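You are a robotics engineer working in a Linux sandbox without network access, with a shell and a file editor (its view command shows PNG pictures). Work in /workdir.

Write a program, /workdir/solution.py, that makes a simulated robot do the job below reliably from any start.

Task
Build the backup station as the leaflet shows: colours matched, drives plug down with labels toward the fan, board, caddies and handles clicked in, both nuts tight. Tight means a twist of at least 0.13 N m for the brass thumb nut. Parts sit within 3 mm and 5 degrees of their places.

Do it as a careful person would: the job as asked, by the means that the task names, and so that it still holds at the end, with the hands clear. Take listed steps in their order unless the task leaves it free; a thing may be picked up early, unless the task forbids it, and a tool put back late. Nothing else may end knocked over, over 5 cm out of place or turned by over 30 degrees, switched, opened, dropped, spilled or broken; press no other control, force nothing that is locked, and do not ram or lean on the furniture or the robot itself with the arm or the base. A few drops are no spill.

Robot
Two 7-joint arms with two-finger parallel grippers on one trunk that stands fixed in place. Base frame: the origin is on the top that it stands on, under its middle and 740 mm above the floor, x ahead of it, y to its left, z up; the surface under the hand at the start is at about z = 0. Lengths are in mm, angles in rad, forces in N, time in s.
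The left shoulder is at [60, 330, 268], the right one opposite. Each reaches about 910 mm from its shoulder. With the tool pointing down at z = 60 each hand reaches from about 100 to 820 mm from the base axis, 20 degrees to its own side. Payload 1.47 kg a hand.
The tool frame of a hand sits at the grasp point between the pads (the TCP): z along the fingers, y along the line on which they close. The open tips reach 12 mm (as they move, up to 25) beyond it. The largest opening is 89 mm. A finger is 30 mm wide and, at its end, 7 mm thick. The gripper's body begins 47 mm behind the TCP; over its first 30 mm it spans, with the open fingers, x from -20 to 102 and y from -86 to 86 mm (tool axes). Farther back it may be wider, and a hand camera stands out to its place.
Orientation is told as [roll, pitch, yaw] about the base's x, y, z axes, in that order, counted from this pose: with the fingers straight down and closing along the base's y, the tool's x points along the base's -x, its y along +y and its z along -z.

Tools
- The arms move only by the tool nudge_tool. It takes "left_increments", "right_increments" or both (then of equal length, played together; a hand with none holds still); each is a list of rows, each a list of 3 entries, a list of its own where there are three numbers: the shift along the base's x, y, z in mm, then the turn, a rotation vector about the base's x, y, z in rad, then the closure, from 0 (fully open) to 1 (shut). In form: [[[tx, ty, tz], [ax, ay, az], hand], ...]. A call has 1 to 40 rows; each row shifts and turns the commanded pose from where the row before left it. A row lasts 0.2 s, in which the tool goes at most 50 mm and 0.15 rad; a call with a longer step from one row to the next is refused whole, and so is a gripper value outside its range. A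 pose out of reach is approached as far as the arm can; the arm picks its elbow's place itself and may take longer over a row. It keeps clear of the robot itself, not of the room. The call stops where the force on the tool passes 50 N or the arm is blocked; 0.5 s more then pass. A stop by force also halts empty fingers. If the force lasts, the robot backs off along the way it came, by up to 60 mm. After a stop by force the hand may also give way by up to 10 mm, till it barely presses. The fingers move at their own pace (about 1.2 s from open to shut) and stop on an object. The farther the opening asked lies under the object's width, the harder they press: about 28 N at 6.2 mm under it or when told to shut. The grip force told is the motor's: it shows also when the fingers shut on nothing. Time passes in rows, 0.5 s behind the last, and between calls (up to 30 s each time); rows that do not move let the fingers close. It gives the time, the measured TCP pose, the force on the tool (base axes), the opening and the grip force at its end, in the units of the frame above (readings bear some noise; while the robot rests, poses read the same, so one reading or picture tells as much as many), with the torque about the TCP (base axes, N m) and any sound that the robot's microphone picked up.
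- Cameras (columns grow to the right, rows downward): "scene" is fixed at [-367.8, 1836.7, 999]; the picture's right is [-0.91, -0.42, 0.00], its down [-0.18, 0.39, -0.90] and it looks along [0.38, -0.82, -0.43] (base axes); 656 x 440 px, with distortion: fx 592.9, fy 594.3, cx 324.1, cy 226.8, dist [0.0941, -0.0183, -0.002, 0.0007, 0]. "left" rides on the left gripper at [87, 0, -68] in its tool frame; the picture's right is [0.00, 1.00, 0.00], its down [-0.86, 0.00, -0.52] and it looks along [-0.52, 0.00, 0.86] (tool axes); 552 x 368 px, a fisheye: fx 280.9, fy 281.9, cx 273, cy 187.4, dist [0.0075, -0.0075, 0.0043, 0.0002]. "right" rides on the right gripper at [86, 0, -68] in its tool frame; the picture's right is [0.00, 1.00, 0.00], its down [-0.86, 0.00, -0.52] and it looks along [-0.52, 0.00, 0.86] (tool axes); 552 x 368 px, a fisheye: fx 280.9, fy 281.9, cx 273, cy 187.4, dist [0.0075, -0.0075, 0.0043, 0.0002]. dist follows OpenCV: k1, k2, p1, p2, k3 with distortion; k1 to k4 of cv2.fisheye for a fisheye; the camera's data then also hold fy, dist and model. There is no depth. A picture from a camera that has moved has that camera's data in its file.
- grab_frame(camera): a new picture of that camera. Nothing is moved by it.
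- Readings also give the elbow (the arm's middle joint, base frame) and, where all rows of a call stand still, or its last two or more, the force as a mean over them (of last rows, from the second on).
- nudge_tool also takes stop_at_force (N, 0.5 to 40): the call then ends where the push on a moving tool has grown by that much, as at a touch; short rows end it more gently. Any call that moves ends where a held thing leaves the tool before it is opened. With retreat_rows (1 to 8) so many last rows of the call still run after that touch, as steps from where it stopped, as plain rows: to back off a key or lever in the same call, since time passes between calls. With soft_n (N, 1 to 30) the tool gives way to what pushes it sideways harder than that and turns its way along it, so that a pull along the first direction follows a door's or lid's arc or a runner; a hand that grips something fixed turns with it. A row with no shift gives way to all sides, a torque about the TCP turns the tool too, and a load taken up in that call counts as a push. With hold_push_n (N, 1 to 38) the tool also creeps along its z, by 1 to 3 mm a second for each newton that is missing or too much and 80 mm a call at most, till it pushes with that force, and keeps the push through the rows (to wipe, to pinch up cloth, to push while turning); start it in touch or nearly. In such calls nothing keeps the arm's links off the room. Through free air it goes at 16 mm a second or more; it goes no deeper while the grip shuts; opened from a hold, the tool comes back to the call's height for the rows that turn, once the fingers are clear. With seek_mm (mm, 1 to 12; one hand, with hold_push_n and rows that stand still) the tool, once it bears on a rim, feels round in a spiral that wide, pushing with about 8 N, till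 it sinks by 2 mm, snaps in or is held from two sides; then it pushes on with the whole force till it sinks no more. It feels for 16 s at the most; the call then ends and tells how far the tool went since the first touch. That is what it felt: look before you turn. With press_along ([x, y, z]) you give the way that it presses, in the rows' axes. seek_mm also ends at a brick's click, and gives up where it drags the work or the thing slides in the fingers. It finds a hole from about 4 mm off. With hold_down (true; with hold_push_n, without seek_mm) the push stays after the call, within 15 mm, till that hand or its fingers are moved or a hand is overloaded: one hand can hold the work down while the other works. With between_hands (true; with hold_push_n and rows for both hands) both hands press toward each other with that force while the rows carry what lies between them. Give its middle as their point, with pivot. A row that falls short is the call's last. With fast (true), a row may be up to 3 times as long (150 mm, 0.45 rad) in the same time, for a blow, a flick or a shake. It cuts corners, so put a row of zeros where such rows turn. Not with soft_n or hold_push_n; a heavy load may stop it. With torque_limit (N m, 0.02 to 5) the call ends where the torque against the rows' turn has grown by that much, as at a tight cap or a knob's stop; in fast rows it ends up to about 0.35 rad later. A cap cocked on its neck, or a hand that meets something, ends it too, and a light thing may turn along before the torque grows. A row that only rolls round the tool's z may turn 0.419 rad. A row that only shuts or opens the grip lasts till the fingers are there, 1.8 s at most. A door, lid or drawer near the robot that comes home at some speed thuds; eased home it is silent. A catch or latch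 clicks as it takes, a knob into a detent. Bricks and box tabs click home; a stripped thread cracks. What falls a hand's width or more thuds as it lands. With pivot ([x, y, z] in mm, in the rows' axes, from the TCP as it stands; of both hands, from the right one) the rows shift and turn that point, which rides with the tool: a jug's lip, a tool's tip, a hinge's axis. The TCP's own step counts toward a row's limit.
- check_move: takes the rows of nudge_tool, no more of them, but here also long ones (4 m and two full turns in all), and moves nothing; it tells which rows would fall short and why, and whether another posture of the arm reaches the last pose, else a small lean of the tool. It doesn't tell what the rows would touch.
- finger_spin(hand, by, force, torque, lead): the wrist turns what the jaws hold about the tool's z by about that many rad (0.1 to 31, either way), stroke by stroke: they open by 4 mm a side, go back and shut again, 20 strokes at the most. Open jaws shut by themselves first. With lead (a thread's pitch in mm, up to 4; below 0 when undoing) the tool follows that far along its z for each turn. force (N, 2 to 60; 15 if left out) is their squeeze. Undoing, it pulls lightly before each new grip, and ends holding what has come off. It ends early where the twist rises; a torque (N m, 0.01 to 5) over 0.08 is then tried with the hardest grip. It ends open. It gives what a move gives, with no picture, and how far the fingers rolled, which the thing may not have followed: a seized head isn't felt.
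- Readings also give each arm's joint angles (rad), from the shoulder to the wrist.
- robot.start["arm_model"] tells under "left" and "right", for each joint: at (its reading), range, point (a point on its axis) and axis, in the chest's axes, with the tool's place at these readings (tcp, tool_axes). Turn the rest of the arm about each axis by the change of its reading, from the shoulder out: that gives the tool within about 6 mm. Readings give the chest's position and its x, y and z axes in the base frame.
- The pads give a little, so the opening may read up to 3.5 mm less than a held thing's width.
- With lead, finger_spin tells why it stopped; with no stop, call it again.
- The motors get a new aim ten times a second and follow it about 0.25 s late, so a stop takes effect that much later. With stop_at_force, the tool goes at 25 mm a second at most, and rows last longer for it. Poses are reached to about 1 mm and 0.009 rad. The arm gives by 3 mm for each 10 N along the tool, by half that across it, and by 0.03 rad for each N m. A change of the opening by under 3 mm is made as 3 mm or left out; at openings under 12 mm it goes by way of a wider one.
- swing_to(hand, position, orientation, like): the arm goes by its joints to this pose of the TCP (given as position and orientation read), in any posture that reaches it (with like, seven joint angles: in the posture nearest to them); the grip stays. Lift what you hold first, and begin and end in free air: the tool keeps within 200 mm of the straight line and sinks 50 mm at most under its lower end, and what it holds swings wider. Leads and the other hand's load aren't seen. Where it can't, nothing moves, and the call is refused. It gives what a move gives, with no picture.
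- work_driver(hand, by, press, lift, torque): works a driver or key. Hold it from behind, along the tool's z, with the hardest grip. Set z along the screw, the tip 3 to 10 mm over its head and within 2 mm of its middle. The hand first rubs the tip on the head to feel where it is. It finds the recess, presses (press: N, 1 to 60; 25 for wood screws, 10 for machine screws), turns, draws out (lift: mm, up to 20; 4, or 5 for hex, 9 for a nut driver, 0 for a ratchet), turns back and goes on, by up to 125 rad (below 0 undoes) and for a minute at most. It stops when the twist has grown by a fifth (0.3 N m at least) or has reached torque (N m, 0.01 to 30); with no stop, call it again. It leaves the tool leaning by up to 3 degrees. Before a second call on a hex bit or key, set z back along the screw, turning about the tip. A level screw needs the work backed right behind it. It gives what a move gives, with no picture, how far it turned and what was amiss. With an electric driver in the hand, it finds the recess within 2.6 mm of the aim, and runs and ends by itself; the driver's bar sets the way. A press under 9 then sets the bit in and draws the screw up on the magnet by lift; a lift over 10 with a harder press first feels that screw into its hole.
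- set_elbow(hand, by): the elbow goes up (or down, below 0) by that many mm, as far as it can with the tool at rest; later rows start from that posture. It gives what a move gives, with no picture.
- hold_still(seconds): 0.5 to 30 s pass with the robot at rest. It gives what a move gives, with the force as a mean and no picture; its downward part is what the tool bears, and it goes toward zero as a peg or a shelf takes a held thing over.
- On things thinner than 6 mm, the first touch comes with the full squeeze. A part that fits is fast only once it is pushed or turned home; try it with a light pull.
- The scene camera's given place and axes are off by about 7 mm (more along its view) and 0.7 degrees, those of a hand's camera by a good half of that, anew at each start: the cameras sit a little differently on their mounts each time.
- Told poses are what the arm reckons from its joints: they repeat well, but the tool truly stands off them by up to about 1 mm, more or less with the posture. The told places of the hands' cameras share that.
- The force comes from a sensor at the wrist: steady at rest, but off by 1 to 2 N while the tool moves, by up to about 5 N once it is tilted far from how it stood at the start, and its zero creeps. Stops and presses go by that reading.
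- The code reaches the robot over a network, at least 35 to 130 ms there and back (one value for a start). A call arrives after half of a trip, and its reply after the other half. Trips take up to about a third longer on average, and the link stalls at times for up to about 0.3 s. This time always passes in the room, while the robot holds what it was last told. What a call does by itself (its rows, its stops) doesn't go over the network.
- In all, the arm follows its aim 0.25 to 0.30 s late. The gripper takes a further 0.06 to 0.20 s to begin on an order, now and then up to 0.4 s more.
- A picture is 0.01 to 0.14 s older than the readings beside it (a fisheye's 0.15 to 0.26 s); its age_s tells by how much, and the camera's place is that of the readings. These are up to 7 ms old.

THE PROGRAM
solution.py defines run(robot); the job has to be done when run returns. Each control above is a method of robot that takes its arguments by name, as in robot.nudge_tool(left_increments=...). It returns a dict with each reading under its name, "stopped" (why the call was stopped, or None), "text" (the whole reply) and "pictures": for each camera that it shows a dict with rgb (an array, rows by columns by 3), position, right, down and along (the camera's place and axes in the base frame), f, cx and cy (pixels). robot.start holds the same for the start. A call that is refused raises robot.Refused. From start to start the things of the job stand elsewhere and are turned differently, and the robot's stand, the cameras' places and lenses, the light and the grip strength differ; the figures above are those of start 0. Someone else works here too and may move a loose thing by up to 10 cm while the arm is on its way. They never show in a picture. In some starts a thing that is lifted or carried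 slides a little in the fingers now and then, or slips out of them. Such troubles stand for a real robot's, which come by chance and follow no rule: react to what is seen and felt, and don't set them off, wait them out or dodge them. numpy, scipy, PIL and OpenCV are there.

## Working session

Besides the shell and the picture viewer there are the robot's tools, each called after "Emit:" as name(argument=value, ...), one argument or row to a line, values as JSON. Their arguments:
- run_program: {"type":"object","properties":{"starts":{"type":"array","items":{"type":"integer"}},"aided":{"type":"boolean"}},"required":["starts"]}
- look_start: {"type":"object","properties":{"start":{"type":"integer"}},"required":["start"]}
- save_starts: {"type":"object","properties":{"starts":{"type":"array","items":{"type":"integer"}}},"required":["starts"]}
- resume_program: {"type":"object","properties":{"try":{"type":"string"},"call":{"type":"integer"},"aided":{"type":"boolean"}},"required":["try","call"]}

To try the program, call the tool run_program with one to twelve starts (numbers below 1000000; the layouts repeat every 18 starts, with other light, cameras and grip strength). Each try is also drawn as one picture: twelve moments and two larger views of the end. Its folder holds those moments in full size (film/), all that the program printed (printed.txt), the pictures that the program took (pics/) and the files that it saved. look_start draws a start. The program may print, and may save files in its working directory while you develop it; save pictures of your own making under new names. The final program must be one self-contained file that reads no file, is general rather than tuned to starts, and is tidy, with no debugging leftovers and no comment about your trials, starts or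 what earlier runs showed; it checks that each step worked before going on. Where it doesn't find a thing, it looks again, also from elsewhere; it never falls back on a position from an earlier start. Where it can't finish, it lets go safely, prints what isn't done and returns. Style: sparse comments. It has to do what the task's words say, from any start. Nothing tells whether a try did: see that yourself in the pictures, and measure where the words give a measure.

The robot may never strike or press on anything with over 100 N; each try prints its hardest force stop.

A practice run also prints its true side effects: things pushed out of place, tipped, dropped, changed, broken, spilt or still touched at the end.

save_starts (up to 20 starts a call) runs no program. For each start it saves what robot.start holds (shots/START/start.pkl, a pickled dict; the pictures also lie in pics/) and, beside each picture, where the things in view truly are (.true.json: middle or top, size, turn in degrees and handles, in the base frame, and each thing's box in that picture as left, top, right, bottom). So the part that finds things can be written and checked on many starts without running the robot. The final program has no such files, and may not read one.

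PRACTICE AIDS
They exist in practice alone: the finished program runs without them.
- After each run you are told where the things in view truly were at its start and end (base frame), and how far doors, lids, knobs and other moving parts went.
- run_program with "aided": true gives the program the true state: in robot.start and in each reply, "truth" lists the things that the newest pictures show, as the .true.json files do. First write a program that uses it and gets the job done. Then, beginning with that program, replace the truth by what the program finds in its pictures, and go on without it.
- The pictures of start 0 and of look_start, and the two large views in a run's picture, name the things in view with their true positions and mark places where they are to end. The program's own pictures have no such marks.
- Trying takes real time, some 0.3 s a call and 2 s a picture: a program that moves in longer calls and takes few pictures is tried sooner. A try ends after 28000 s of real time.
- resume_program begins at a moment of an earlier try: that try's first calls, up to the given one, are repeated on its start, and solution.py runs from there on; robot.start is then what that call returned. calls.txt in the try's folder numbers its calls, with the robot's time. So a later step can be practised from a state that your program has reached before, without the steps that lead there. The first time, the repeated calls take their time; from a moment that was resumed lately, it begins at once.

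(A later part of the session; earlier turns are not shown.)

```bash
cd /workdir/dev; cat src/a_geo.py src/b_arm.py src/c_view.py
```

```text
"""Builds the backup station: board, filter, fan, caddies, drives, handles, lid and nuts."""
import copy
import itertools

import cv2
import numpy as np
from scipy.spatial.transform import Rotation

HANDS = ("left", "right")
PI = np.pi


# ---------------------------------------------------------------- geometry

def shift(x=0.0, y=0.0, z=0.0):
    pose = np.eye(4)
    pose[:3, 3] = x, y, z
    return pose


def turn(x=0.0, y=0.0, z=0.0):
    pose = np.eye(4)
    pose[:3, :3] = cv2.Rodrigues(np.array([x, y, z], float))[0]
    return pose


def twist(step):
    return shift(*step[:3]) @ turn(*step[3:6])


def twists(steps):
    poses = np.tile(np.eye(4), (len(steps), 1, 1))
    poses[:, :3, 3], poses[:, :3, :3] = steps[:, :3], Rotation.from_rotvec(steps[:, 3:]).as_matrix()
    return poses


def inv(pose):
    return np.linalg.inv(pose)


def rotvec(pose):
    return Rotation.from_matrix(pose[..., :3, :3]).as_rotvec()


def offset(pose):
    return np.r_[pose[:3, 3], rotvec(pose)]


def heading(pose):
    return np.arctan2(pose[1, 0], pose[0, 0])


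def apply(pose, points):
    return np.asarray(points, float) @ np.swapaxes(pose[..., :3, :3], -1, -2) + pose[..., None, :3, 3]


def blend(a, b, t):
    pose = turn(*(t * rotvec(b @ inv(a)))) @ a
    pose[:3, 3] = (1 - t) * a[:3, 3] + t * b[:3, 3]
    return pose


def norm(v):
    return np.linalg.norm(v, axis=-1)


def unit(v):
    return v / np.maximum(norm(v), 1e-9)[..., None]


def apart(a, b):
    return norm(a[:3, 3] - b[:3, 3]), norm(rotvec(b @ inv(a)))


def waypoints(path):
    stops = [path[0]]
    for a, b in zip(path, path[1:]):
        count = int(max(np.divide(apart(a, b), (35, 0.2)))) + 1
        stops += [blend(a, b, (k + 1) / count) for k in range(count)]
    return stops


def lattice(*axes):
    return np.array(list(itertools.product(*axes)), float)


def cells(low, high, size):
    """The middles of the cells that a box falls into."""
    return lattice(*[np.linspace(a, b, 2 * int((b - a) / size) + 3)[1::2] for a, b in zip(low, high)])


def span(half, step):
    count = int(half / step)
    return np.arange(-count, count + 1) * step


TOOL_DOWN = turn(y=PI)
# ---------------------------------------------------------------- arms

UPPER_ARM = np.array([52.5, 0, 293.0])
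FOREARM = np.array([77.5, 0, -342.5])
WRIST = np.array([76.0, 0, -247.0])
FLANGE = np.diag([1.0, -1, -1])
STIFFNESS = np.array([1250, 1250, 830, 830, 830, 670, 670]) * 1000.0
# joints passed, centre in that joint's frame, radius
LINK_BALLS = np.array([
    (0, 0, 0, -225, 68), (0, 0, 0, -160, 52), (0, 0, 0, -80, 52), (0, 0, 0, 0, 55),
    (2, 0, 75, 0, 60), (2, 0, 75, 90, 58), (2, 0, 0, 110, 55), (3, 0, 0, 190, 52), (3, 15, 0, 245, 52),
    (4, 0, 0, 0, 54), (4, 0, -80, 0, 54), (4, 33, -82, -58, 46), (4, 70, -70, -110, 50), (4, 78, 0, -120, 48),
    (5, 0, 0, 160, 44), (5, 0, 0, 100, 44), (5, 0, 50, 60, 42), (5, 0, 58, 0, 46),
    (6, 0, -5, 0, 46), (6, 40, 0, 0, 44), (6, 76, 0, -5, 50), (6, 76, 0, -65, 44)], float)


def other_hand(hand):
    return HANDS[hand == "left"]


def tip_reach(opening):
    """How far the finger tips stand out beyond the TCP."""
    return np.sqrt(55.0 ** 2 - (opening / 2 - 9) ** 2) - 30


def hand_balls(opening):
    half, tip = opening / 2, tip_reach(opening)
    side = [(x, half + 3.5, tip - 4, 4) for x in (-11.5, -4, 4, 11.5)]
    side += [(x, half + 6.5, tip - back, 7) for x in (-8, 8) for back in (15, 28)]
    side += [(x, half + 9, tip - 44, 9) for x in (-8, 8)]
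    side += [(0, half + 25, tip - 60, 9), (0, 46 + 0.37 * opening, -40 - 0.32 * opening, 9),
             (0, 33, -64, 23), (0, 25, -95, 30), (0, 10, -135, 38)]
    middle = [(0, 0, -64, 23), (0, 0, -172, 48), (-38, 0, -92, 23), (-38, 0, -110, 23),
              (93, 0, -80, 22), (60, 0, -105, 11)]
    return np.vstack([side, np.multiply(side, (1, -1, 1, 1)), middle])


def spin(axis, angles):
    i, j = (axis + 1) % 3, (axis + 2) % 3
    out = np.zeros(np.shape(angles) + (3, 3))
    out[..., axis, axis] = 1
    out[..., i, i] = out[..., j, j] = np.cos(angles)
    out[..., j, i] = np.sin(angles)
    out[..., i, j] = -out[..., j, i]
    return out


class Arm:
    """Kinematics for batches of postures; the left arm is the mirror image of the right one."""

    def __init__(self, start, hand):
        model = start["arm_model"][hand]
        self.shoulder = np.add(model["point"][0], start["chest position"])
        self.limits = np.array(model["range"])
        self.mirror = np.array([1, np.sign(model["axis"][0][2]), 1])

    def chain(self, q):
        axes, origins = [np.tile(np.eye(3), (len(q), 1, 1))], [np.zeros((len(q), 3))]
        angles = (q - (0, 0, 0, PI, 0, 0, 0)) * (1, 1, 1, 1, -1, 1, -1)
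        for joint in range(7):
            link = {3: UPPER_ARM, 4: FOREARM, 6: WRIST}.get(joint, np.zeros(3))
            origins.append(origins[-1] + axes[-1] @ link)
            axes.append(axes[-1] @ spin(2 - joint % 2, angles[:, joint]))
        return np.stack(axes, 1), np.stack(origins, 1)

    def local(self, pose):
        return ((pose[:3, 3] - self.shoulder) * self.mirror,
                (pose[:3, :3] * np.outer(self.mirror, self.mirror)) @ FLANGE)

    def balls(self, q, tool_balls):
        axes, origins = self.chain(q)
        links = np.r_[LINK_BALLS[:, 0], np.full(len(tool_balls), 7)].astype(int)
        local = np.vstack([LINK_BALLS[:, 1:4], tool_balls[:, :3] * self.mirror @ FLANGE])
        centres = origins[:, links] + np.einsum("nkij,kj->nki", axes[:, links], local)
        return centres * self.mirror + self.shoulder, np.r_[LINK_BALLS[:, 4], tool_balls[:, 3]]

    def tool(self, q):
        axes, origins = self.chain(q[None])
        pose = shift(*(origins[0, 7] * self.mirror + self.shoulder))
        pose[:3, :3] = (axes[0, 7] @ FLANGE) * np.outer(self.mirror, self.mirror)
        return pose

    def slack(self, q):
        return np.minimum(q - self.limits[:, 0], self.limits[:, 1] - q).min(-1)

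    def solve(self, pose, lean, roll):
        """Joint angles for an elbow lean and a last joint angle, and how badly these two agree."""
        place, flange = self.local(pose)
        last = flange @ spin(2, roll)
        wrist = place - last @ WRIST
        cosine = (norm(wrist) ** 2 - norm(UPPER_ARM) ** 2 - norm(FOREARM) ** 2) / (2 * norm(UPPER_ARM) * norm(FOREARM))
        straight = np.arctan2(UPPER_ARM[0], UPPER_ARM[2]) - np.arctan2(FOREARM[0], FOREARM[2])
        bend = straight + np.arccos(np.clip(cosine, -1, 1))
        line = UPPER_ARM + spin(1, bend) @ FOREARM
        upper = (spin(2, np.arctan2(wrist[..., 1], wrist[..., 0]))
                 @ spin(1, np.arctan2(norm(wrist[..., :2]), wrist[..., 2]))
                 @ spin(2, lean) @ spin(1, -np.arctan2(line[..., 0], line[..., 2])))
        rest = np.swapaxes(upper @ spin(1, bend), -1, -2) @ last
        q = np.stack([np.arctan2(upper[..., 1, 2], upper[..., 0, 2]), np.arccos(np.clip(upper[..., 2, 2], -1, 1)),
                      np.arctan2(upper[..., 2, 1], -upper[..., 2, 0]), bend + PI,
                      np.arctan2(rest[..., 0, 1], rest[..., 1, 1]), np.arctan2(-rest[..., 2, 0], rest[..., 2, 2]),
                      roll], -1)
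        return q, np.where(abs(cosine) < 0.985, rest[..., 2, 1], np.nan)

    def postures(self, pose):
        """All postures for a tool pose, with the elbow's lean of each."""
        lean, roll = np.meshgrid(span(1.2, 0.1), np.linspace(*self.limits[6], 62), indexing="ij")
        miss = self.solve(pose, lean, roll)[1]
        i, j = np.nonzero(miss[:, :-1] * miss[:, 1:] < 0)
        roots = roll[i, j] + (roll[0, 1] - roll[0, 0]) * miss[i, j] / (miss[i, j] - miss[i, j + 1])
        q = self.solve(pose, lean[i, j], roots)[0]
        twin = q * (1, -1, 1, 1, 1, 1, 1)
        twin[:, [0, 2]] = twin[:, [0, 2]] % (2 * PI) - PI
        return np.vstack([q, twin]), np.tile(lean[i, j], 2)

    def hinges(self, q):
        """Each joint's axis and the tool's travel per turn about it, and the tool's axes and place."""
        axes, origins = self.chain(q)
        hinge = np.stack([axes[:, k + 1, :, 2 - k % 2] * (-1 if k in (4, 6) else 1) for k in range(7)], 1)
        return hinge, np.cross(hinge, origins[:, 7:] - origins[:, 1:]), axes[:, 7], origins[:, 7]

    def give(self, q):
        """How far the tool yields to each newton on it."""
        _, travel, axes, _ = self.hinges(q[None])
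        travel, along = travel[0] * self.mirror, axes[0, :, 2] * self.mirror
        return travel.T / STIFFNESS @ travel + 0.15 * (np.eye(3) + np.outer(along, along))

    def follow(self, q, pose):
        """The postures that a short straight move to the pose leads to."""
        place, flange = self.local(pose)
        for _ in range(3):
            hinge, travel, axes, origin = self.hinges(q)
            slope = np.concatenate([travel / 300, hinge], 2)
            error = np.c_[(place - origin) / 300, rotvec(flange @ np.swapaxes(axes, 1, 2))]
            gram = np.swapaxes(slope, 1, 2) @ slope + 1e-3 * np.eye(6)
            q = q + (slope @ np.linalg.solve(gram, error[..., None]))[..., 0]
        return q
# ---------------------------------------------------------------- pictures

TABLE_RGB = np.array([0.31, 0.44, 0.45], np.float32)
# hue, saturation and value ranges once a picture is balanced on the table's colour
TINTS = {
    "table": ((166, 200), (0.2, 0.62), (0.14, 0.75)),
    "red": ((342, 371), (0.42, 1), (0.1, 9)),
    "yellow": ((43, 72), (0.42, 1), (0.14, 9)),
    "green": ((95, 152), (0.3, 1), (0.1, 9)),
    "blue": ((205, 240), (0.36, 1), (0.1, 9)),
    "wood": ((16, 42), (0.25, 0.85), (0.2, 9)),
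    "brass": ((25, 70), (0.3, 1), (0.12, 9)),
    "white": ((0, 360), (0, 0.2), (0.5, 9)),
    "dark": ((0, 360), (0, 0.25), (0, 0.36)),
    "dim": ((0, 360), (0, 1), (0, 0.2)),
}


def reading_pose(reply, hand):
    roll, pitch, yaw = reply[hand + "_orientation"]
    return shift(*reply[hand + "_position"]) @ turn(z=yaw) @ turn(y=pitch) @ turn(x=roll) @ TOOL_DOWN


def picture_pose(picture):
    pose = shift(*picture["position"])
    u, _, v = np.linalg.svd(np.array([picture["right"], picture["down"], picture["along"]], float).T)
    pose[:3, :3] = u @ v
    return pose


def lookup(image, pixels, how=cv2.INTER_LINEAR):
    flat = pixels.reshape(-1, 2).astype(np.float32)
    padded = np.pad(flat, ((0, 1024 - len(flat) % 1024), (0, 0))).reshape(-1, 1024, 2)
    values = cv2.remap(image, padded, None, how).reshape((-1,) + image.shape[2:])
    return values[:len(flat)].reshape(pixels.shape[:-1] + image.shape[2:])


class View:
    """A hand camera's picture, its pose, and the pixels that the fingers leave free."""

    def __init__(self, picture, hand, tool, mount, opening):
        self.hand, self.tool, self.pose, self.opening = hand, tool, tool @ mount, opening
        self.focal = np.array([picture["f"], picture["fy"]])
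        self.centre = np.array([picture["cx"], picture["cy"]])
        self.dist = picture["dist"]
        rgb = cv2.GaussianBlur(np.asarray(picture["rgb"], np.float32) / 255, (0, 0), 0.6)
        self.free = self.free_pixels(rgb.shape[:2])
        hue, sat, val = cv2.split(cv2.cvtColor(rgb, cv2.COLOR_RGB2HSV))
        table = (abs(hue - 170) < 28) & (sat > 0.16) & (sat < 0.5) & (val > 0.15) & (self.free > 0)
        if table.sum() > 300:
            table &= val >= np.percentile(val[table], 40)
            rgb *= TABLE_RGB / np.median(rgb[table], 0)
        self.rgb, self.hsv = rgb, cv2.cvtColor(rgb, cv2.COLOR_RGB2HSV)
        self.masks = {}

    @property
    def eye(self):
        return self.pose[:3, 3]

    def free_pixels(self, size):
        free = np.zeros(size, np.float32)
        cv2.circle(free[2:-2, 2:-2], (int(self.centre[0]), int(self.centre[1])), int(1.03 * self.focal[0]), 1, -1)
        half, tip = self.opening / 2, tip_reach(self.opening)
        for side in (-1, 1):
            knuckle = [(3, -40), (15, -40), (36, -57), (36, -75), (-half / 2, -75)]
            for width, outline in ((17, lattice((-1, 8), (1, -40))), (10, lattice((0, 14), (-8, -45))), (17, knuckle)):
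                corners = [(x, side * (half + y), tip + z) for x in (-width, width) for y, z in outline]
                cv2.fillConvexPoly(free, cv2.convexHull(self.project(apply(self.tool, corners)).astype(np.int32)), 0)
        free[int(self.project(apply(self.tool, [(20, 0, -42)]))[0, 1]):] = 0
        return free

    def project(self, points):
        local = (points - self.eye) @ self.pose[:3, :3]
        radius = np.hypot(local[..., 0], local[..., 1]) + 1e-9
        angle = np.arctan2(radius, local[..., 2])
        bent = angle * np.polyval([*self.dist[3::-1], 1], np.minimum(angle, 1.3) ** 2)
        return local[..., :2] * (bent / radius)[..., None] * self.focal + self.centre

    def mask(self, tint):
        if tint not in self.masks:
            (h0, h1), (s0, s1), (v0, v1) = TINTS[tint]
            hue, sat, val = cv2.split(self.hsv)
            hit = ((hue - h0) % 360 <= h1 - h0) & (sat >= s0) & (sat <= s1) & (val >= v0) & (val <= v1)
            self.masks[tint] = hit * self.free
        return self.masks[tint]


def tint_share(views, tint, points):
    """For each point, how many views show the tint there and how many see the place at all."""
    hits = seen = 0
    for view in views:
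        pixels = view.project(points)
        hits = hits + lookup(view.mask(tint), pixels)
        seen = seen + lookup(view.free, pixels)
    return hits, seen


class Plan:
    """A level grid of points."""

    def __init__(self, centre, half, step):
        self.step = step
        self.xy = np.stack(np.meshgrid(span(half[0], step), span(half[1], step), indexing="ij"), -1) + centre[:2]

    def at(self, z):
        return np.dstack([self.xy, np.full(self.xy.shape[:2], float(z))])

    def morph(self, mask, kind, size):
        kernel = cv2.getStructuringElement(cv2.MORPH_ELLIPSE, (int(size / self.step) | 1,) * 2)
        return cv2.morphologyEx(mask.astype(np.uint8), kind, kernel) > 0

# ---------------------------------------------------------------- edge models

def ring(u0, u1, v0, v1, z):
    corners = [(u0, v0, z), (u1, v0, z), (u1, v1, z), (u0, v1, z)]
    return list(zip(corners, corners[1:] + corners[:1]))


def box_lines(u0, u1, v0, v1, z0, z1):
    posts = [((u, v, z0), (u, v, z1)) for u in (u0, u1) for v in (v0, v1)]
    return ring(u0, u1, v0, v1, z0) + ring(u0, u1, v0, v1, z1) + posts


class Shape:
    """A rigid thing as boxes and as points along its edges."""

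    def __init__(self, boxes, lines=None, marks=(), step=2.5):
        self.boxes = np.sort(np.array(boxes, float).reshape(-1, 3, 2))
        points, tangents = self.sample([line for box in boxes for line in box_lines(*box)] if lines is None else lines, step)
        if lines is None:
            probes = points[:, None] + 0.1 * lattice(*[(-1, 1)] * 3)
            filled = ((probes[..., None, :] > self.boxes[..., 0]) & (probes[..., None, :] < self.boxes[..., 1])).all(-1)
            convex = filled.any(-1).sum(-1) <= 2
            points, tangents = points[convex], tangents[convex]
        if marks:
            points, tangents = map(np.vstack, zip((points, tangents), self.sample(marks, step / 3)))
        self.points, self.tangents = points, tangents

    @staticmethod
    def sample(lines, step):
        points, tangents = [], []
        for a, b in np.array(lines, float):
            count = int(max(1, norm(b - a) / step, min(8, 2 * norm(b - a))))
            points.append(a + np.outer((np.arange(count) + 0.5) / count, b - a))
            tangents.append(np.tile(unit(b - a), (count, 1)))
        return np.vstack(points), np.vstack(tangents)

    def moved(self, pose):
        """The same shape after a shift and quarter turns."""
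        other = copy.copy(self)
        other.points, other.tangents = apply(pose, self.points), self.tangents @ pose[:3, :3].T
        other.boxes = np.sort(np.swapaxes(apply(pose, np.swapaxes(self.boxes, 1, 2)), 1, 2))
        return other

    def hides(self, pose, eye, points, grow=-0.25):
        eye = apply(inv(pose), [eye])[0]
        rays = (apply(inv(pose), points) - eye)[:, None] + 1e-7
        near, far = (self.boxes[..., 0] - grow - eye) / rays, (self.boxes[..., 1] + grow - eye) / rays
        enter, leave = np.minimum(near, far).max(2), np.maximum(near, far).min(2)
        return ((enter < leave) & (enter < 1) & (leave > 0)).any(1)

    def visible(self, view, pose, blockers=()):
        """The edge points that the view should show, their pixels, and the edges' normals there."""
        points = apply(pose, self.points)
        pixels = view.project(points)
        along = view.project(apply(pose, self.points + 0.5 * self.tangents)) - pixels
        shown = (lookup(view.free, pixels) > 0.99) & (norm(along) > 0.12) & ~self.hides(pose, view.eye, points)
        for shape, place in blockers:
            shown &= ~shape.hides(place, view.eye, points, 1.0)
        return self.points[shown], pixels[shown], unit(along[shown])[:, ::-1] * (1, -1)


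def find_edges(view, pixels, normals, reach):
    """The likeliest edge along each normal: how far off it lies and how clear it is (0 to 1)."""
    steps = span(reach + 1, 0.25)
    line = pixels[:, None] + normals[:, None] * steps[:, None]
    across = normals[:, None, ::-1] * (1, -1)
    light = abs(sum(lookup(view.rgb, line + k * across, cv2.INTER_CUBIC) for k in (-1, 0, 1)) / 3) ** 2
    slope, steps = norm(light[:, 4:] - light[:, :-4]), steps[2:-2]
    shade = np.sqrt(light)
    clarity = np.minimum(norm(shade[:, 4:] - shade[:, :-4]) / (0.035 + 0.13 * norm(shade[:, 2:-2])), 1)
    peak = (slope[:, 1:-1] >= slope[:, :-2]) & (slope[:, 1:-1] > slope[:, 2:])
    merit = peak * (clarity * np.exp(-(steps / reach) ** 2))[:, 1:-1]
    row, best = np.arange(len(pixels)), merit.argmax(1) + 1
    a, b, c = slope[row, best - 1], slope[row, best], slope[row, best + 1]
    found = steps[best] + np.clip(0.125 * (a - c) / np.minimum(a - 2 * b + c, -1e-9), -0.2, 0.2)
    return found, np.clip(1.25 * clarity[row, best] - 0.25, 0, 1) * peak.any(1)


def adjust(scene, spread, reaches):
    """Tunes numbers till the shapes lie on the edges in their views.

    scene(numbers) lists (view, shape, pose, blockers); spread is the doubt in each number.
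    Returns the numbers and the share of the edges that the pictures bear out."""
    spread = np.asarray(spread, float)
    amount, share, eye = np.zeros(len(spread)), 0.0, np.eye(len(spread))
    for reach in reaches:
        probes = [scene(spread * (amount + 0.01 * row)) for row in eye]
        slopes, errors, weights = [], [], []
        for k, (view, shape, pose, blockers) in enumerate(scene(spread * amount)):
            points, pixels, normals = shape.visible(view, pose, blockers)
            if len(points):
                moved = view.project(apply(np.array([probe[k][2] for probe in probes]), points))
                slopes.append(((moved - pixels) * normals).sum(-1).T / 0.01)
                found, clarity = find_edges(view, pixels, normals, reach)
                errors.append(found)
                weights.append(clarity)
        if sum(map(len, errors)) < 12:
            return 0 * spread, 0.0
        slopes, errors, weights = map(np.concatenate, (slopes, errors, weights))
        step = 0 * amount
        for _ in range(6):
            trust = weights / (1 + ((errors - slopes @ step) / (0.25 * reach)) ** 2)
            step = np.linalg.solve(slopes.T * trust @ slopes + 0.7 * eye, slopes.T @ (trust * errors) - 0.7 * amount)
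        amount += step
        share = np.mean(np.minimum(2 * weights, 1) * (abs(errors - slopes @ step) < 0.8))
    return spread * amount, share


def fit(views, shape, pose, spread, reaches=(4, 3, 2, 1.5, 1.5), blockers=()):
    step, share = adjust(lambda step: [(view, shape, pose @ twist(step), blockers) for view in views], spread, reaches)
    return pose @ twist(step), share


def contrast(view, pixels, others):
    one, other = lookup(view.rgb, pixels), lookup(view.rgb, others)
    return norm(one - other) / (0.08 + 0.15 * norm(one + other))


def search(views, shape, pose, steps, width, blockers=(), keep=1):
    """Of the given steps away from a pose, the poses whose edges lie on the most contrast."""
    trials, merit = pose @ twists(steps), np.zeros(len(steps))
    for view in views:
        points, _, normals = shape.visible(view, pose, blockers)
        thin = len(points) // 150 + 1
        pixels, normals = view.project(apply(trials, points[::thin])), width * normals[::thin]
        merit += (np.tanh(contrast(view, pixels + normals, pixels - normals)) * lookup(view.free, pixels)).sum(1) * thin
    best = []
    for _ in range(keep):
        best.append(merit.argmax())
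        merit[norm((steps - steps[best[-1]]) * (1, 1, 1, 30, 30, 30)) < 4] = -1
    return trials[best]


def locate(views, shape, pose, steps, spread, width=2.0, blockers=(), keep=3):
    fits = [fit(views, shape, trial, spread, blockers=blockers)
            for trial in search(views, shape, pose, steps, width, blockers, keep)]
    return max(fits, key=lambda found: found[1])
```

```bash
cd /workdir/dev; cat src/d_parts.py src/e_find.py
```

```text
# ---------------------------------------------------------------- the kit

def finger_shape(opening):
    lines = np.array([((15.5, 7, -15), (15.5, 7, -1)), ((15.5, 2.4, 0), (15.5, 6.6, 0)), ((15.5, 2.7, 0), (15.5, 6.9, 0)),
                      ((-10, -0.3, -1), (10, -0.3, -1)), ((-15, -0.3, -33), (-15, -0.3, -5)),
                      ((8, 13.3, -31), (8, 13.3, -12)), ((8, 21, -45.5), (8, 27, -52.5))])
    lines += (0, opening / 2, tip_reach(opening) - 1.5)
    return Shape([], np.vstack([lines, lines * (1, -1, 1)]), step=1.3)


END, SIDE, RIM, STUD = 111.0, 44.65, 100.0, 103.5
BAYS = {"blue": 32.0, "green": 4.0, "yellow": -24.0, "red": -52.0}


def housing_shape():
    walls = [(-END, END, s * 41, s * SIDE, 0, RIM) for s in (-1, 1)] + [(s * 95.5, s * END, -SIDE, SIDE, 0, RIM) for s in (-1, 1)]
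    studs = [(s * (STUD - 5), s * (STUD + 5), -5, 5, RIM, RIM + 35) for s in (-1, 1)]
    lines = ring(-END, END, -SIDE, SIDE, RIM) + [((u, -40, RIM), (u, 40, RIM)) for u in (-95.5, 95.5)]
    lines += [((u, v, 10), (u, v, RIM)) for u in (-END, END) for v in (-SIDE, SIDE)]
    marks = []
    for bay, edge, s in itertools.product(BAYS.values(), (-9, 9), (-1, 1)):
        u = bay + edge
        marks += [((u, s * 42.3, RIM), (u, s * 44.3, RIM)), ((u, s * SIDE, RIM - 1), (u, s * SIDE, RIM - 9))]
    return Shape(walls + studs, lines, marks)


HOUSING = housing_shape()


def mirrored(boxes, us=(1,), vs=(-1, 1)):
    return [(s * u0, s * u1, t * v0, t * v1, z0, z1) for u0, u1, v0, v1, z0, z1 in boxes for s in us for t in vs]


def circle(radius, z):
    points = [(radius * np.cos(a), radius * np.sin(a), z) for a in np.linspace(0, 2 * PI, 33)]
    return list(zip(points, points[1:]))


class Kind:
    """A sort of part: x runs through its thickness, y along its width and z up from its foot.

    patch is the size and height of the area that shows its tint from above; rests are the ways that it may lie."""

    def __init__(self, shape, tint, patch, rests=(np.eye(4),)):
        self.shape, self.tint, self.patch, self.rests = shape, tint, np.array(patch, float), rests
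        self.low, self.high = shape.boxes[..., 0].min(0), shape.boxes[..., 1].max(0)


RACK_TOP = 26.0
RACKED = (shift(z=6),)
RACK = Shape([(-26, 26, -53, 53, 0, RACK_TOP)], step=50)
HANDLE_RESTS = [shift(z=height) @ turn(y=k * PI / 2) @ shift(z=-9.5) for k, height in enumerate((9.5, 7.5, 9.8, 7.5))]
BOARD = Kind(Shape([(-0.8, 0.8, -39.3, 39.3, 0, 89.5), (-5, 5, -24, 24, 86, 99.5)]), "white", (10, 50, 104), RACKED)
FILTER = Kind(Shape([(-3, 3, -39.2, 39.2, 0, 98)]), "white", (6, 79, 103), RACKED)
FAN = Kind(Shape([(-7.5, 7.5, -39.2, 39.2, 0, 79)]), "dark", (15, 79, 84), RACKED)
DRIVE_LINES = ring(-4.75, 3.9, -35, 35, 100) + ring(-4.75, 4.75, -35, 35, 0) + box_lines(-4.75, 4.3, -35, 35, 0, 100)[8:]
DRIVE = Kind(Shape([(-4.75, 4.1, -35, 35, 0, 100)], DRIVE_LINES), "dark", (10, 70, 105), RACKED)
CADDY_SHAPE = Shape(mirrored([(-7.5, 7.5, 36, 39.35, 0, 91.5), (-7.5, 7.5, -1, 39.35, 0, 4)])
                    + mirrored([(5.6, 7.5, 30, 39.35, 0, 91.5), (5.6, 7.5, -1, 39.35, 65, 79.5)], (-1, 1)))
HANDLE_SHAPE = Shape([(-7.5, 7.5, -39.35, 39.35, 12, 19)] + mirrored([(-7.5, 7.5, 29.8, 39.35, 0, 19)]), step=1.5)
CADDIES = {colour: Kind(CADDY_SHAPE, colour, (15, 79, 84), RACKED) for colour in BAYS}
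HANDLES = {colour: Kind(HANDLE_SHAPE, colour, (15, 79, 12), HANDLE_RESTS) for colour in BAYS}
LID = Kind(Shape([(-SIDE, SIDE, -111.3, 111.3, 0, 25.7), (-6.5, 6.5, -34.5, 34.5, 25.7, 41.5)], step=4), "dark", (90, 224, 22))
CLOSED = Shape([(-111.3, 111.3, -SIDE, SIDE, 0, RIM + 25.7), (-34.5, 34.5, -6.5, 6.5, RIM + 25.7, RIM + 41.5)], step=4)
NUT = Kind(Shape([(-6.2, 6.2, -6.2, 6.2, 0, 10), (-8.3, 8.3, -3, 3, 0, 10), (-3, 3, -8.3, 8.3, 0, 10)],
                 circle(8.9, 10) + circle(8.9, 0) + circle(2.6, 10)[::2]), "brass", (16, 16, 8))
CASE = Kind(HOUSING, "dim", (80, 190, 95), (turn(z=PI / 2), turn(z=-PI / 2)))
# ---------------------------------------------------------------- finding things

BENCH = Plan((430, -150), (560, 1000), 3)


def block(pose, u0, u1, v0, v1, z0, z1):
    """An obstacle: the pose of a box's middle and its half sizes."""
    return pose @ shift((u0 + u1) / 2, (v0 + v1) / 2, (z0 + z1) / 2), np.abs([u1 - u0, v1 - v0, z1 - z0]) / 2


def bare_table(views):
    hits, seen = tint_share(views, "table", BENCH.at(0))
    return BENCH.morph(hits > 0.5, cv2.MORPH_OPEN, 12), seen > 0.9


def find_walls(views):
    """The straight ends of the table top to the right and ahead, taken to be walls."""
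    bare, seen = bare_table(views)
    bare = BENCH.morph(bare, cv2.MORPH_OPEN, 33)
    rim = BENCH.xy[bare & BENCH.morph(seen & ~bare, cv2.MORPH_DILATE, 9)]
    walls = {}
    for name, around in (("side wall", -PI / 2), ("front wall", 0)):
        angles = around + span(0.6, 0.005)
        depth = rim @ [np.cos(angles), np.sin(angles)]
        end = np.percentile(depth, 99.7, axis=0)
        support = np.clip(1 - abs(end - 3 - depth) / 8, 0, 1).sum(0)
        best = support.argmax()
        if support[best] * BENCH.step > 60:
            walls[name] = block(turn(z=angles[best]), end[best], end[best] + 600, -2000, 2000, -100, 2000)
    return walls


MOUNT_DOUBT = (2.5, 2.5, 6, 0.008, 0.008, 0.008)
ARM_DOUBT = (0.4, 0.4, 0.4, 0.0015, 0.0015, 0.0015)


def finger_view(view):
    whole = copy.copy(view)
    whole.free = np.pad(np.ones_like(view.free)[3:-3, 3:-3], 3)
    return whole


def mount_from_fingers(view):
    """Where the camera sits on its hand, told from the outline of the open fingers."""
    mount = inv(view.tool) @ view.pose
    fingers = finger_shape(view.opening).moved(inv(mount))
    steps = lattice(span(9, 1), span(9, 1), span(18, 1.5), [0], [0], [0])
    return mount @ inv(locate([finger_view(view)], fingers, view.pose, steps, MOUNT_DOUBT, 3)[0]) @ view.pose


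def mount_from_housing(views, housing):
    """The camera's mount and the housing's pose, from views of the housing all round."""
    fingers, wholes = finger_shape(views[0].opening), [finger_view(view) for view in views]

    def scene(numbers):
        terms, undo = [], inv(twist(numbers[:6]))
        for view, whole, error in zip(views, wholes, numbers[12:].reshape(-1, 6)):
            seeming = view.pose @ undo @ inv(view.pose) @ view.tool
            terms += [(whole, fingers, seeming, ()),
                      (view, HOUSING, seeming @ twist(error) @ inv(view.tool) @ housing @ twist(numbers[6:12]), ())]
        return terms

    spread = np.r_[MOUNT_DOUBT, 3, 3, 0.15, 0.001, 0.001, 0.02, np.tile(ARM_DOUBT, len(views))]
    numbers, share = adjust(scene, spread, (7, 5, 4, 3, 2, 1.5, 1.5))
    return inv(views[0].tool) @ views[0].pose @ twist(numbers[:6]), housing @ twist(numbers[6:12]), share


def peaks(plan, layer, ground, size, count, margin=8):
    """The poses where a patch of this size stands out most in a layer, with its ground showing round it."""
    grid = Plan((0, 0), [norm(size) / 2 + margin] * 2, plan.step).xy
    best, turned = np.full(layer.shape, -1.0), np.zeros(layer.shape)
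    for angle in np.arange(0, PI, 8 / size[1]) if size[1] > size[0] else [0]:
        out = (abs(grid @ turn(z=angle)[:2, :2]) - size / 2).max(-1)
        inner, outer = np.clip(0.5 - out / plan.step, 0, 1), (out > 1.5) & (out < margin + 1.5)
        inner, outer = inner / inner.sum(), outer / outer.sum()
        score = cv2.filter2D(layer, -1, inner - 0.8 * outer) * np.minimum(1.4 * cv2.filter2D(ground, -1, outer), 1)
        turned[score > best], best = angle, np.maximum(score, best)
    found = []
    for _ in range(count):
        at = np.unravel_index(best.argmax(), best.shape)
        found.append((shift(*plan.xy[at]) @ turn(z=turned[at]), best[at]))
        best[(abs((plan.xy - plan.xy[at]) @ found[-1][0][:2, :2]) < (0.7 * size + 8)).all(-1)] = -1
    return found


def settle(views, kind, spot, doubt=6.0, rests=None):
    """The pose in which a thing near a spot on the bench best matches the views, and how well it does."""
    best, sway = (spot, 0.0), doubt / kind.patch[1] * (kind.patch[1] > kind.patch[0])
    steps = lattice(span(doubt, 1), span(doubt, 1), [0], [0], [0], np.unique(np.linspace(-1.5, 1.5, 9) * sway))
    for rest in rests or kind.rests:
        pose, share = locate(views, kind.shape.moved(rest), spot, steps, (3, 3, 0.2, 0.002, 0.002, sway + 1e-4),
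                             blockers=[(RACK, spot)] * (kind.rests is RACKED))
        best = max(best, (pose @ rest, share), key=lambda found: found[1])
    return best


def examine(views, kind, pose):
    """A thing's pose, and whether it is there: all views tell how it lies, the last one where exactly."""
    rests = kind.rests
    if len(views) > 1:
        pose = settle(views, kind, footprint(kind, pose), 8)[0]
        rests = [max(rests, key=lambda rest: rest[2, :3] @ (inv(footprint(kind, pose)) @ pose)[2, :3])]
    pose, share = settle(views[-1:], kind, footprint(kind, pose), 2 if len(views) > 1 else 8, rests)
    hits, seen = tint_share(views[-1:], kind.tint, apply(pose, np.vstack([cells(*box.T, 6) for box in kind.shape.boxes])))
    note("  close", views[-1].hand, "-", share, hits.sum() / max(seen.sum(), 1), pose)  #D
    return pose, share > (0.28 if hits.sum() > 0.95 * seen.sum() else 0.42)


def crowding(views, tool, opening):
    """The share of the fingers' way down that no view shows to be free."""
    sides = np.outer((-1, 1), opening / 2 + np.array([1, 5, 9])).ravel()
    points = apply(tool, lattice(span(17, 3.4), sides, tip_reach(opening) - np.array([0, 10, 20])))
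    hits, seen = tint_share(views, "table", points)
    return np.mean(np.logical_and(hits < 0.3, seen > 0.5))


def sightings(views, kind, plan=BENCH, count=8):
    """Merit and pose of each place where the views show a thing of this kind, the likeliest first."""
    hits, seen = tint_share(views, kind.tint, plan.at(kind.patch[2]))
    if kind.rests is RACKED:
        ground = tint_share(views, "wood", plan.at(RACK_TOP))[0]
    else:
        ground = tint_share(views, "table", plan.at(0))[0]
        seen = 0.3 * seen + 0.7 * (hits + tint_share(views, "table", plan.at(kind.patch[2]))[0])
    found = []
    for spot, contrast in peaks(plan, hits / np.maximum(seen, 1), np.minimum(ground, 1), kind.patch[:2], count):
        top = apply(spot, [(0, 0, kind.patch[2])])
        points = apply(spot, lattice(span(kind.patch[0] / 2, 3), span(kind.patch[1] / 2, 3), kind.patch[2:]))
        near = sorted((view for view in views if lookup(view.mask(kind.tint), view.project(points)).mean() > 0.35),
                      key=lambda view: norm(view.eye - top[0]))
        if contrast > 0.15 and near:
            pose, share = settle(near[:3], kind, spot, 6 + kind.patch[0] / 12)
            found.append((share * contrast ** 0.5, pose))
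    return sorted(found, key=lambda sighting: -sighting[0])


def find_leaflet(views, housing):
    """The leaning white sheet nearest to the housing, as an obstacle."""
    lean = turn(y=PI / 6)
    sheet = apply(lean, lattice([0], span(196, 49), (8, 60, 130, 220, 305)))
    border = apply(lean, np.vstack([lattice([0], (-232, 232), span(140, 35) + 160), lattice([0], span(196, 28), (-25, -8, 338))]))

    def merit(poses):
        white, seen = tint_share(views, "white", apply(poses, sheet))
        table = tint_share(views, "table", apply(poses, np.vstack([sheet, border])))[0]
        return white.mean(1) - 3 * table[:, :len(sheet)].mean(1) + table[:, len(sheet):].mean(1)

    pose = shift(*housing[:2, 3]) @ shift(x=150)
    for scale in (1, 0.5, 0.25, 0.1, 0.04):
        poses = pose @ twists(scale * lattice(span(150, 25), span(200, 40), [0], [0], [0], span(0.7, 0.14)))
        pose = poses[merit(poses).argmax()]
    return {"leaflet": block(pose @ lean, -4, 170, -221, 221, -100, 328)} if merit(pose[None])[0] > 1 else {}


def marks_shown(views, housing):
    """How plainly the colour marks show where this pose of the housing has them."""
    return sum(tint_share(views, colour, apply(housing, lattice(bay + span(6, 2), (-44.5, 44.5), (RIM - 4, RIM))))[0].mean()
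               for colour, bay in BAYS.items())


def front_mark(view, kind, pose):
    """Grows with how much the face that x points out of looks like a drive's label or the board's heat sink."""
    if kind.shape is DRIVE.shape:
        face = view.project(apply(pose, lattice([5], span(26, 4), range(70, 94, 4))))
        return np.median(lookup(view.hsv, face)[:, 2])
    red, green, blue = lookup(view.rgb, view.project(apply(pose, lattice([8], span(10, 2), range(62, 78, 2))))).mean(0)
    return (red - blue) / (red + green + blue)


PADS = shift(z=18)
SWAYS = lattice([0], [0], [0], span(0.06, 0.002), [0], [0])
SLIDES = lattice(span(1.2, 0.4), [0], np.arange(-1, 14, 0.5), [0], span(0.24, 0.004), [0])


def slide_in_hand(views, kind, pose):
    """Roughly where a part has got to between the pads since it was taken."""
    for steps in (SWAYS, SLIDES):
        points, _, normals = kind.shape.visible(views[-1], views[-1].tool @ pose)
        telling = np.flatnonzero((abs(normals[:, 1]) > 0.8) == (steps is SLIDES))
        telling = telling[::len(telling) // 60 + 1]
        if len(telling):
            trials, away = PADS @ twists(steps) @ inv(PADS) @ pose, norm(steps / (2, 1, 2, 0.02, 0.02, 1))
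            pixels, normals = views[-1].project(apply(views[-1].tool @ trials, points[telling])), 1.2 * normals[telling]
            merit = sum(np.log1p(8 * np.tanh(contrast(view, pixels + normals, pixels - normals) / 2)).mean(1) for view in views)
            pose = trials[np.argmax(merit * (1 - 0.1 * np.tanh(away) - 0.02 * away))]
    return pose


def pose_in_hand(views, kind, pose):
    """A held part's exact pose in the tool's frame; blur makes a thin one look thicker or thinner."""
    def scene(numbers):
        stretch = np.diag([1, 1 + numbers[6], 1, 1])
        return [(view, kind.shape, view.tool @ PADS @ twist(numbers) @ stretch @ inv(PADS) @ pose, ()) for view in views]

    spread = (0.6, 0.3, 0.4, 0.006, 0.005, 0.004, 0.1 if abs(pose[1, :3]) @ kind.high < 15 else 0.003)
    numbers, share = adjust(scene, spread, (3, 2, 1.5, 1.5))
    return PADS @ twist(numbers) @ inv(PADS) @ pose, share
```

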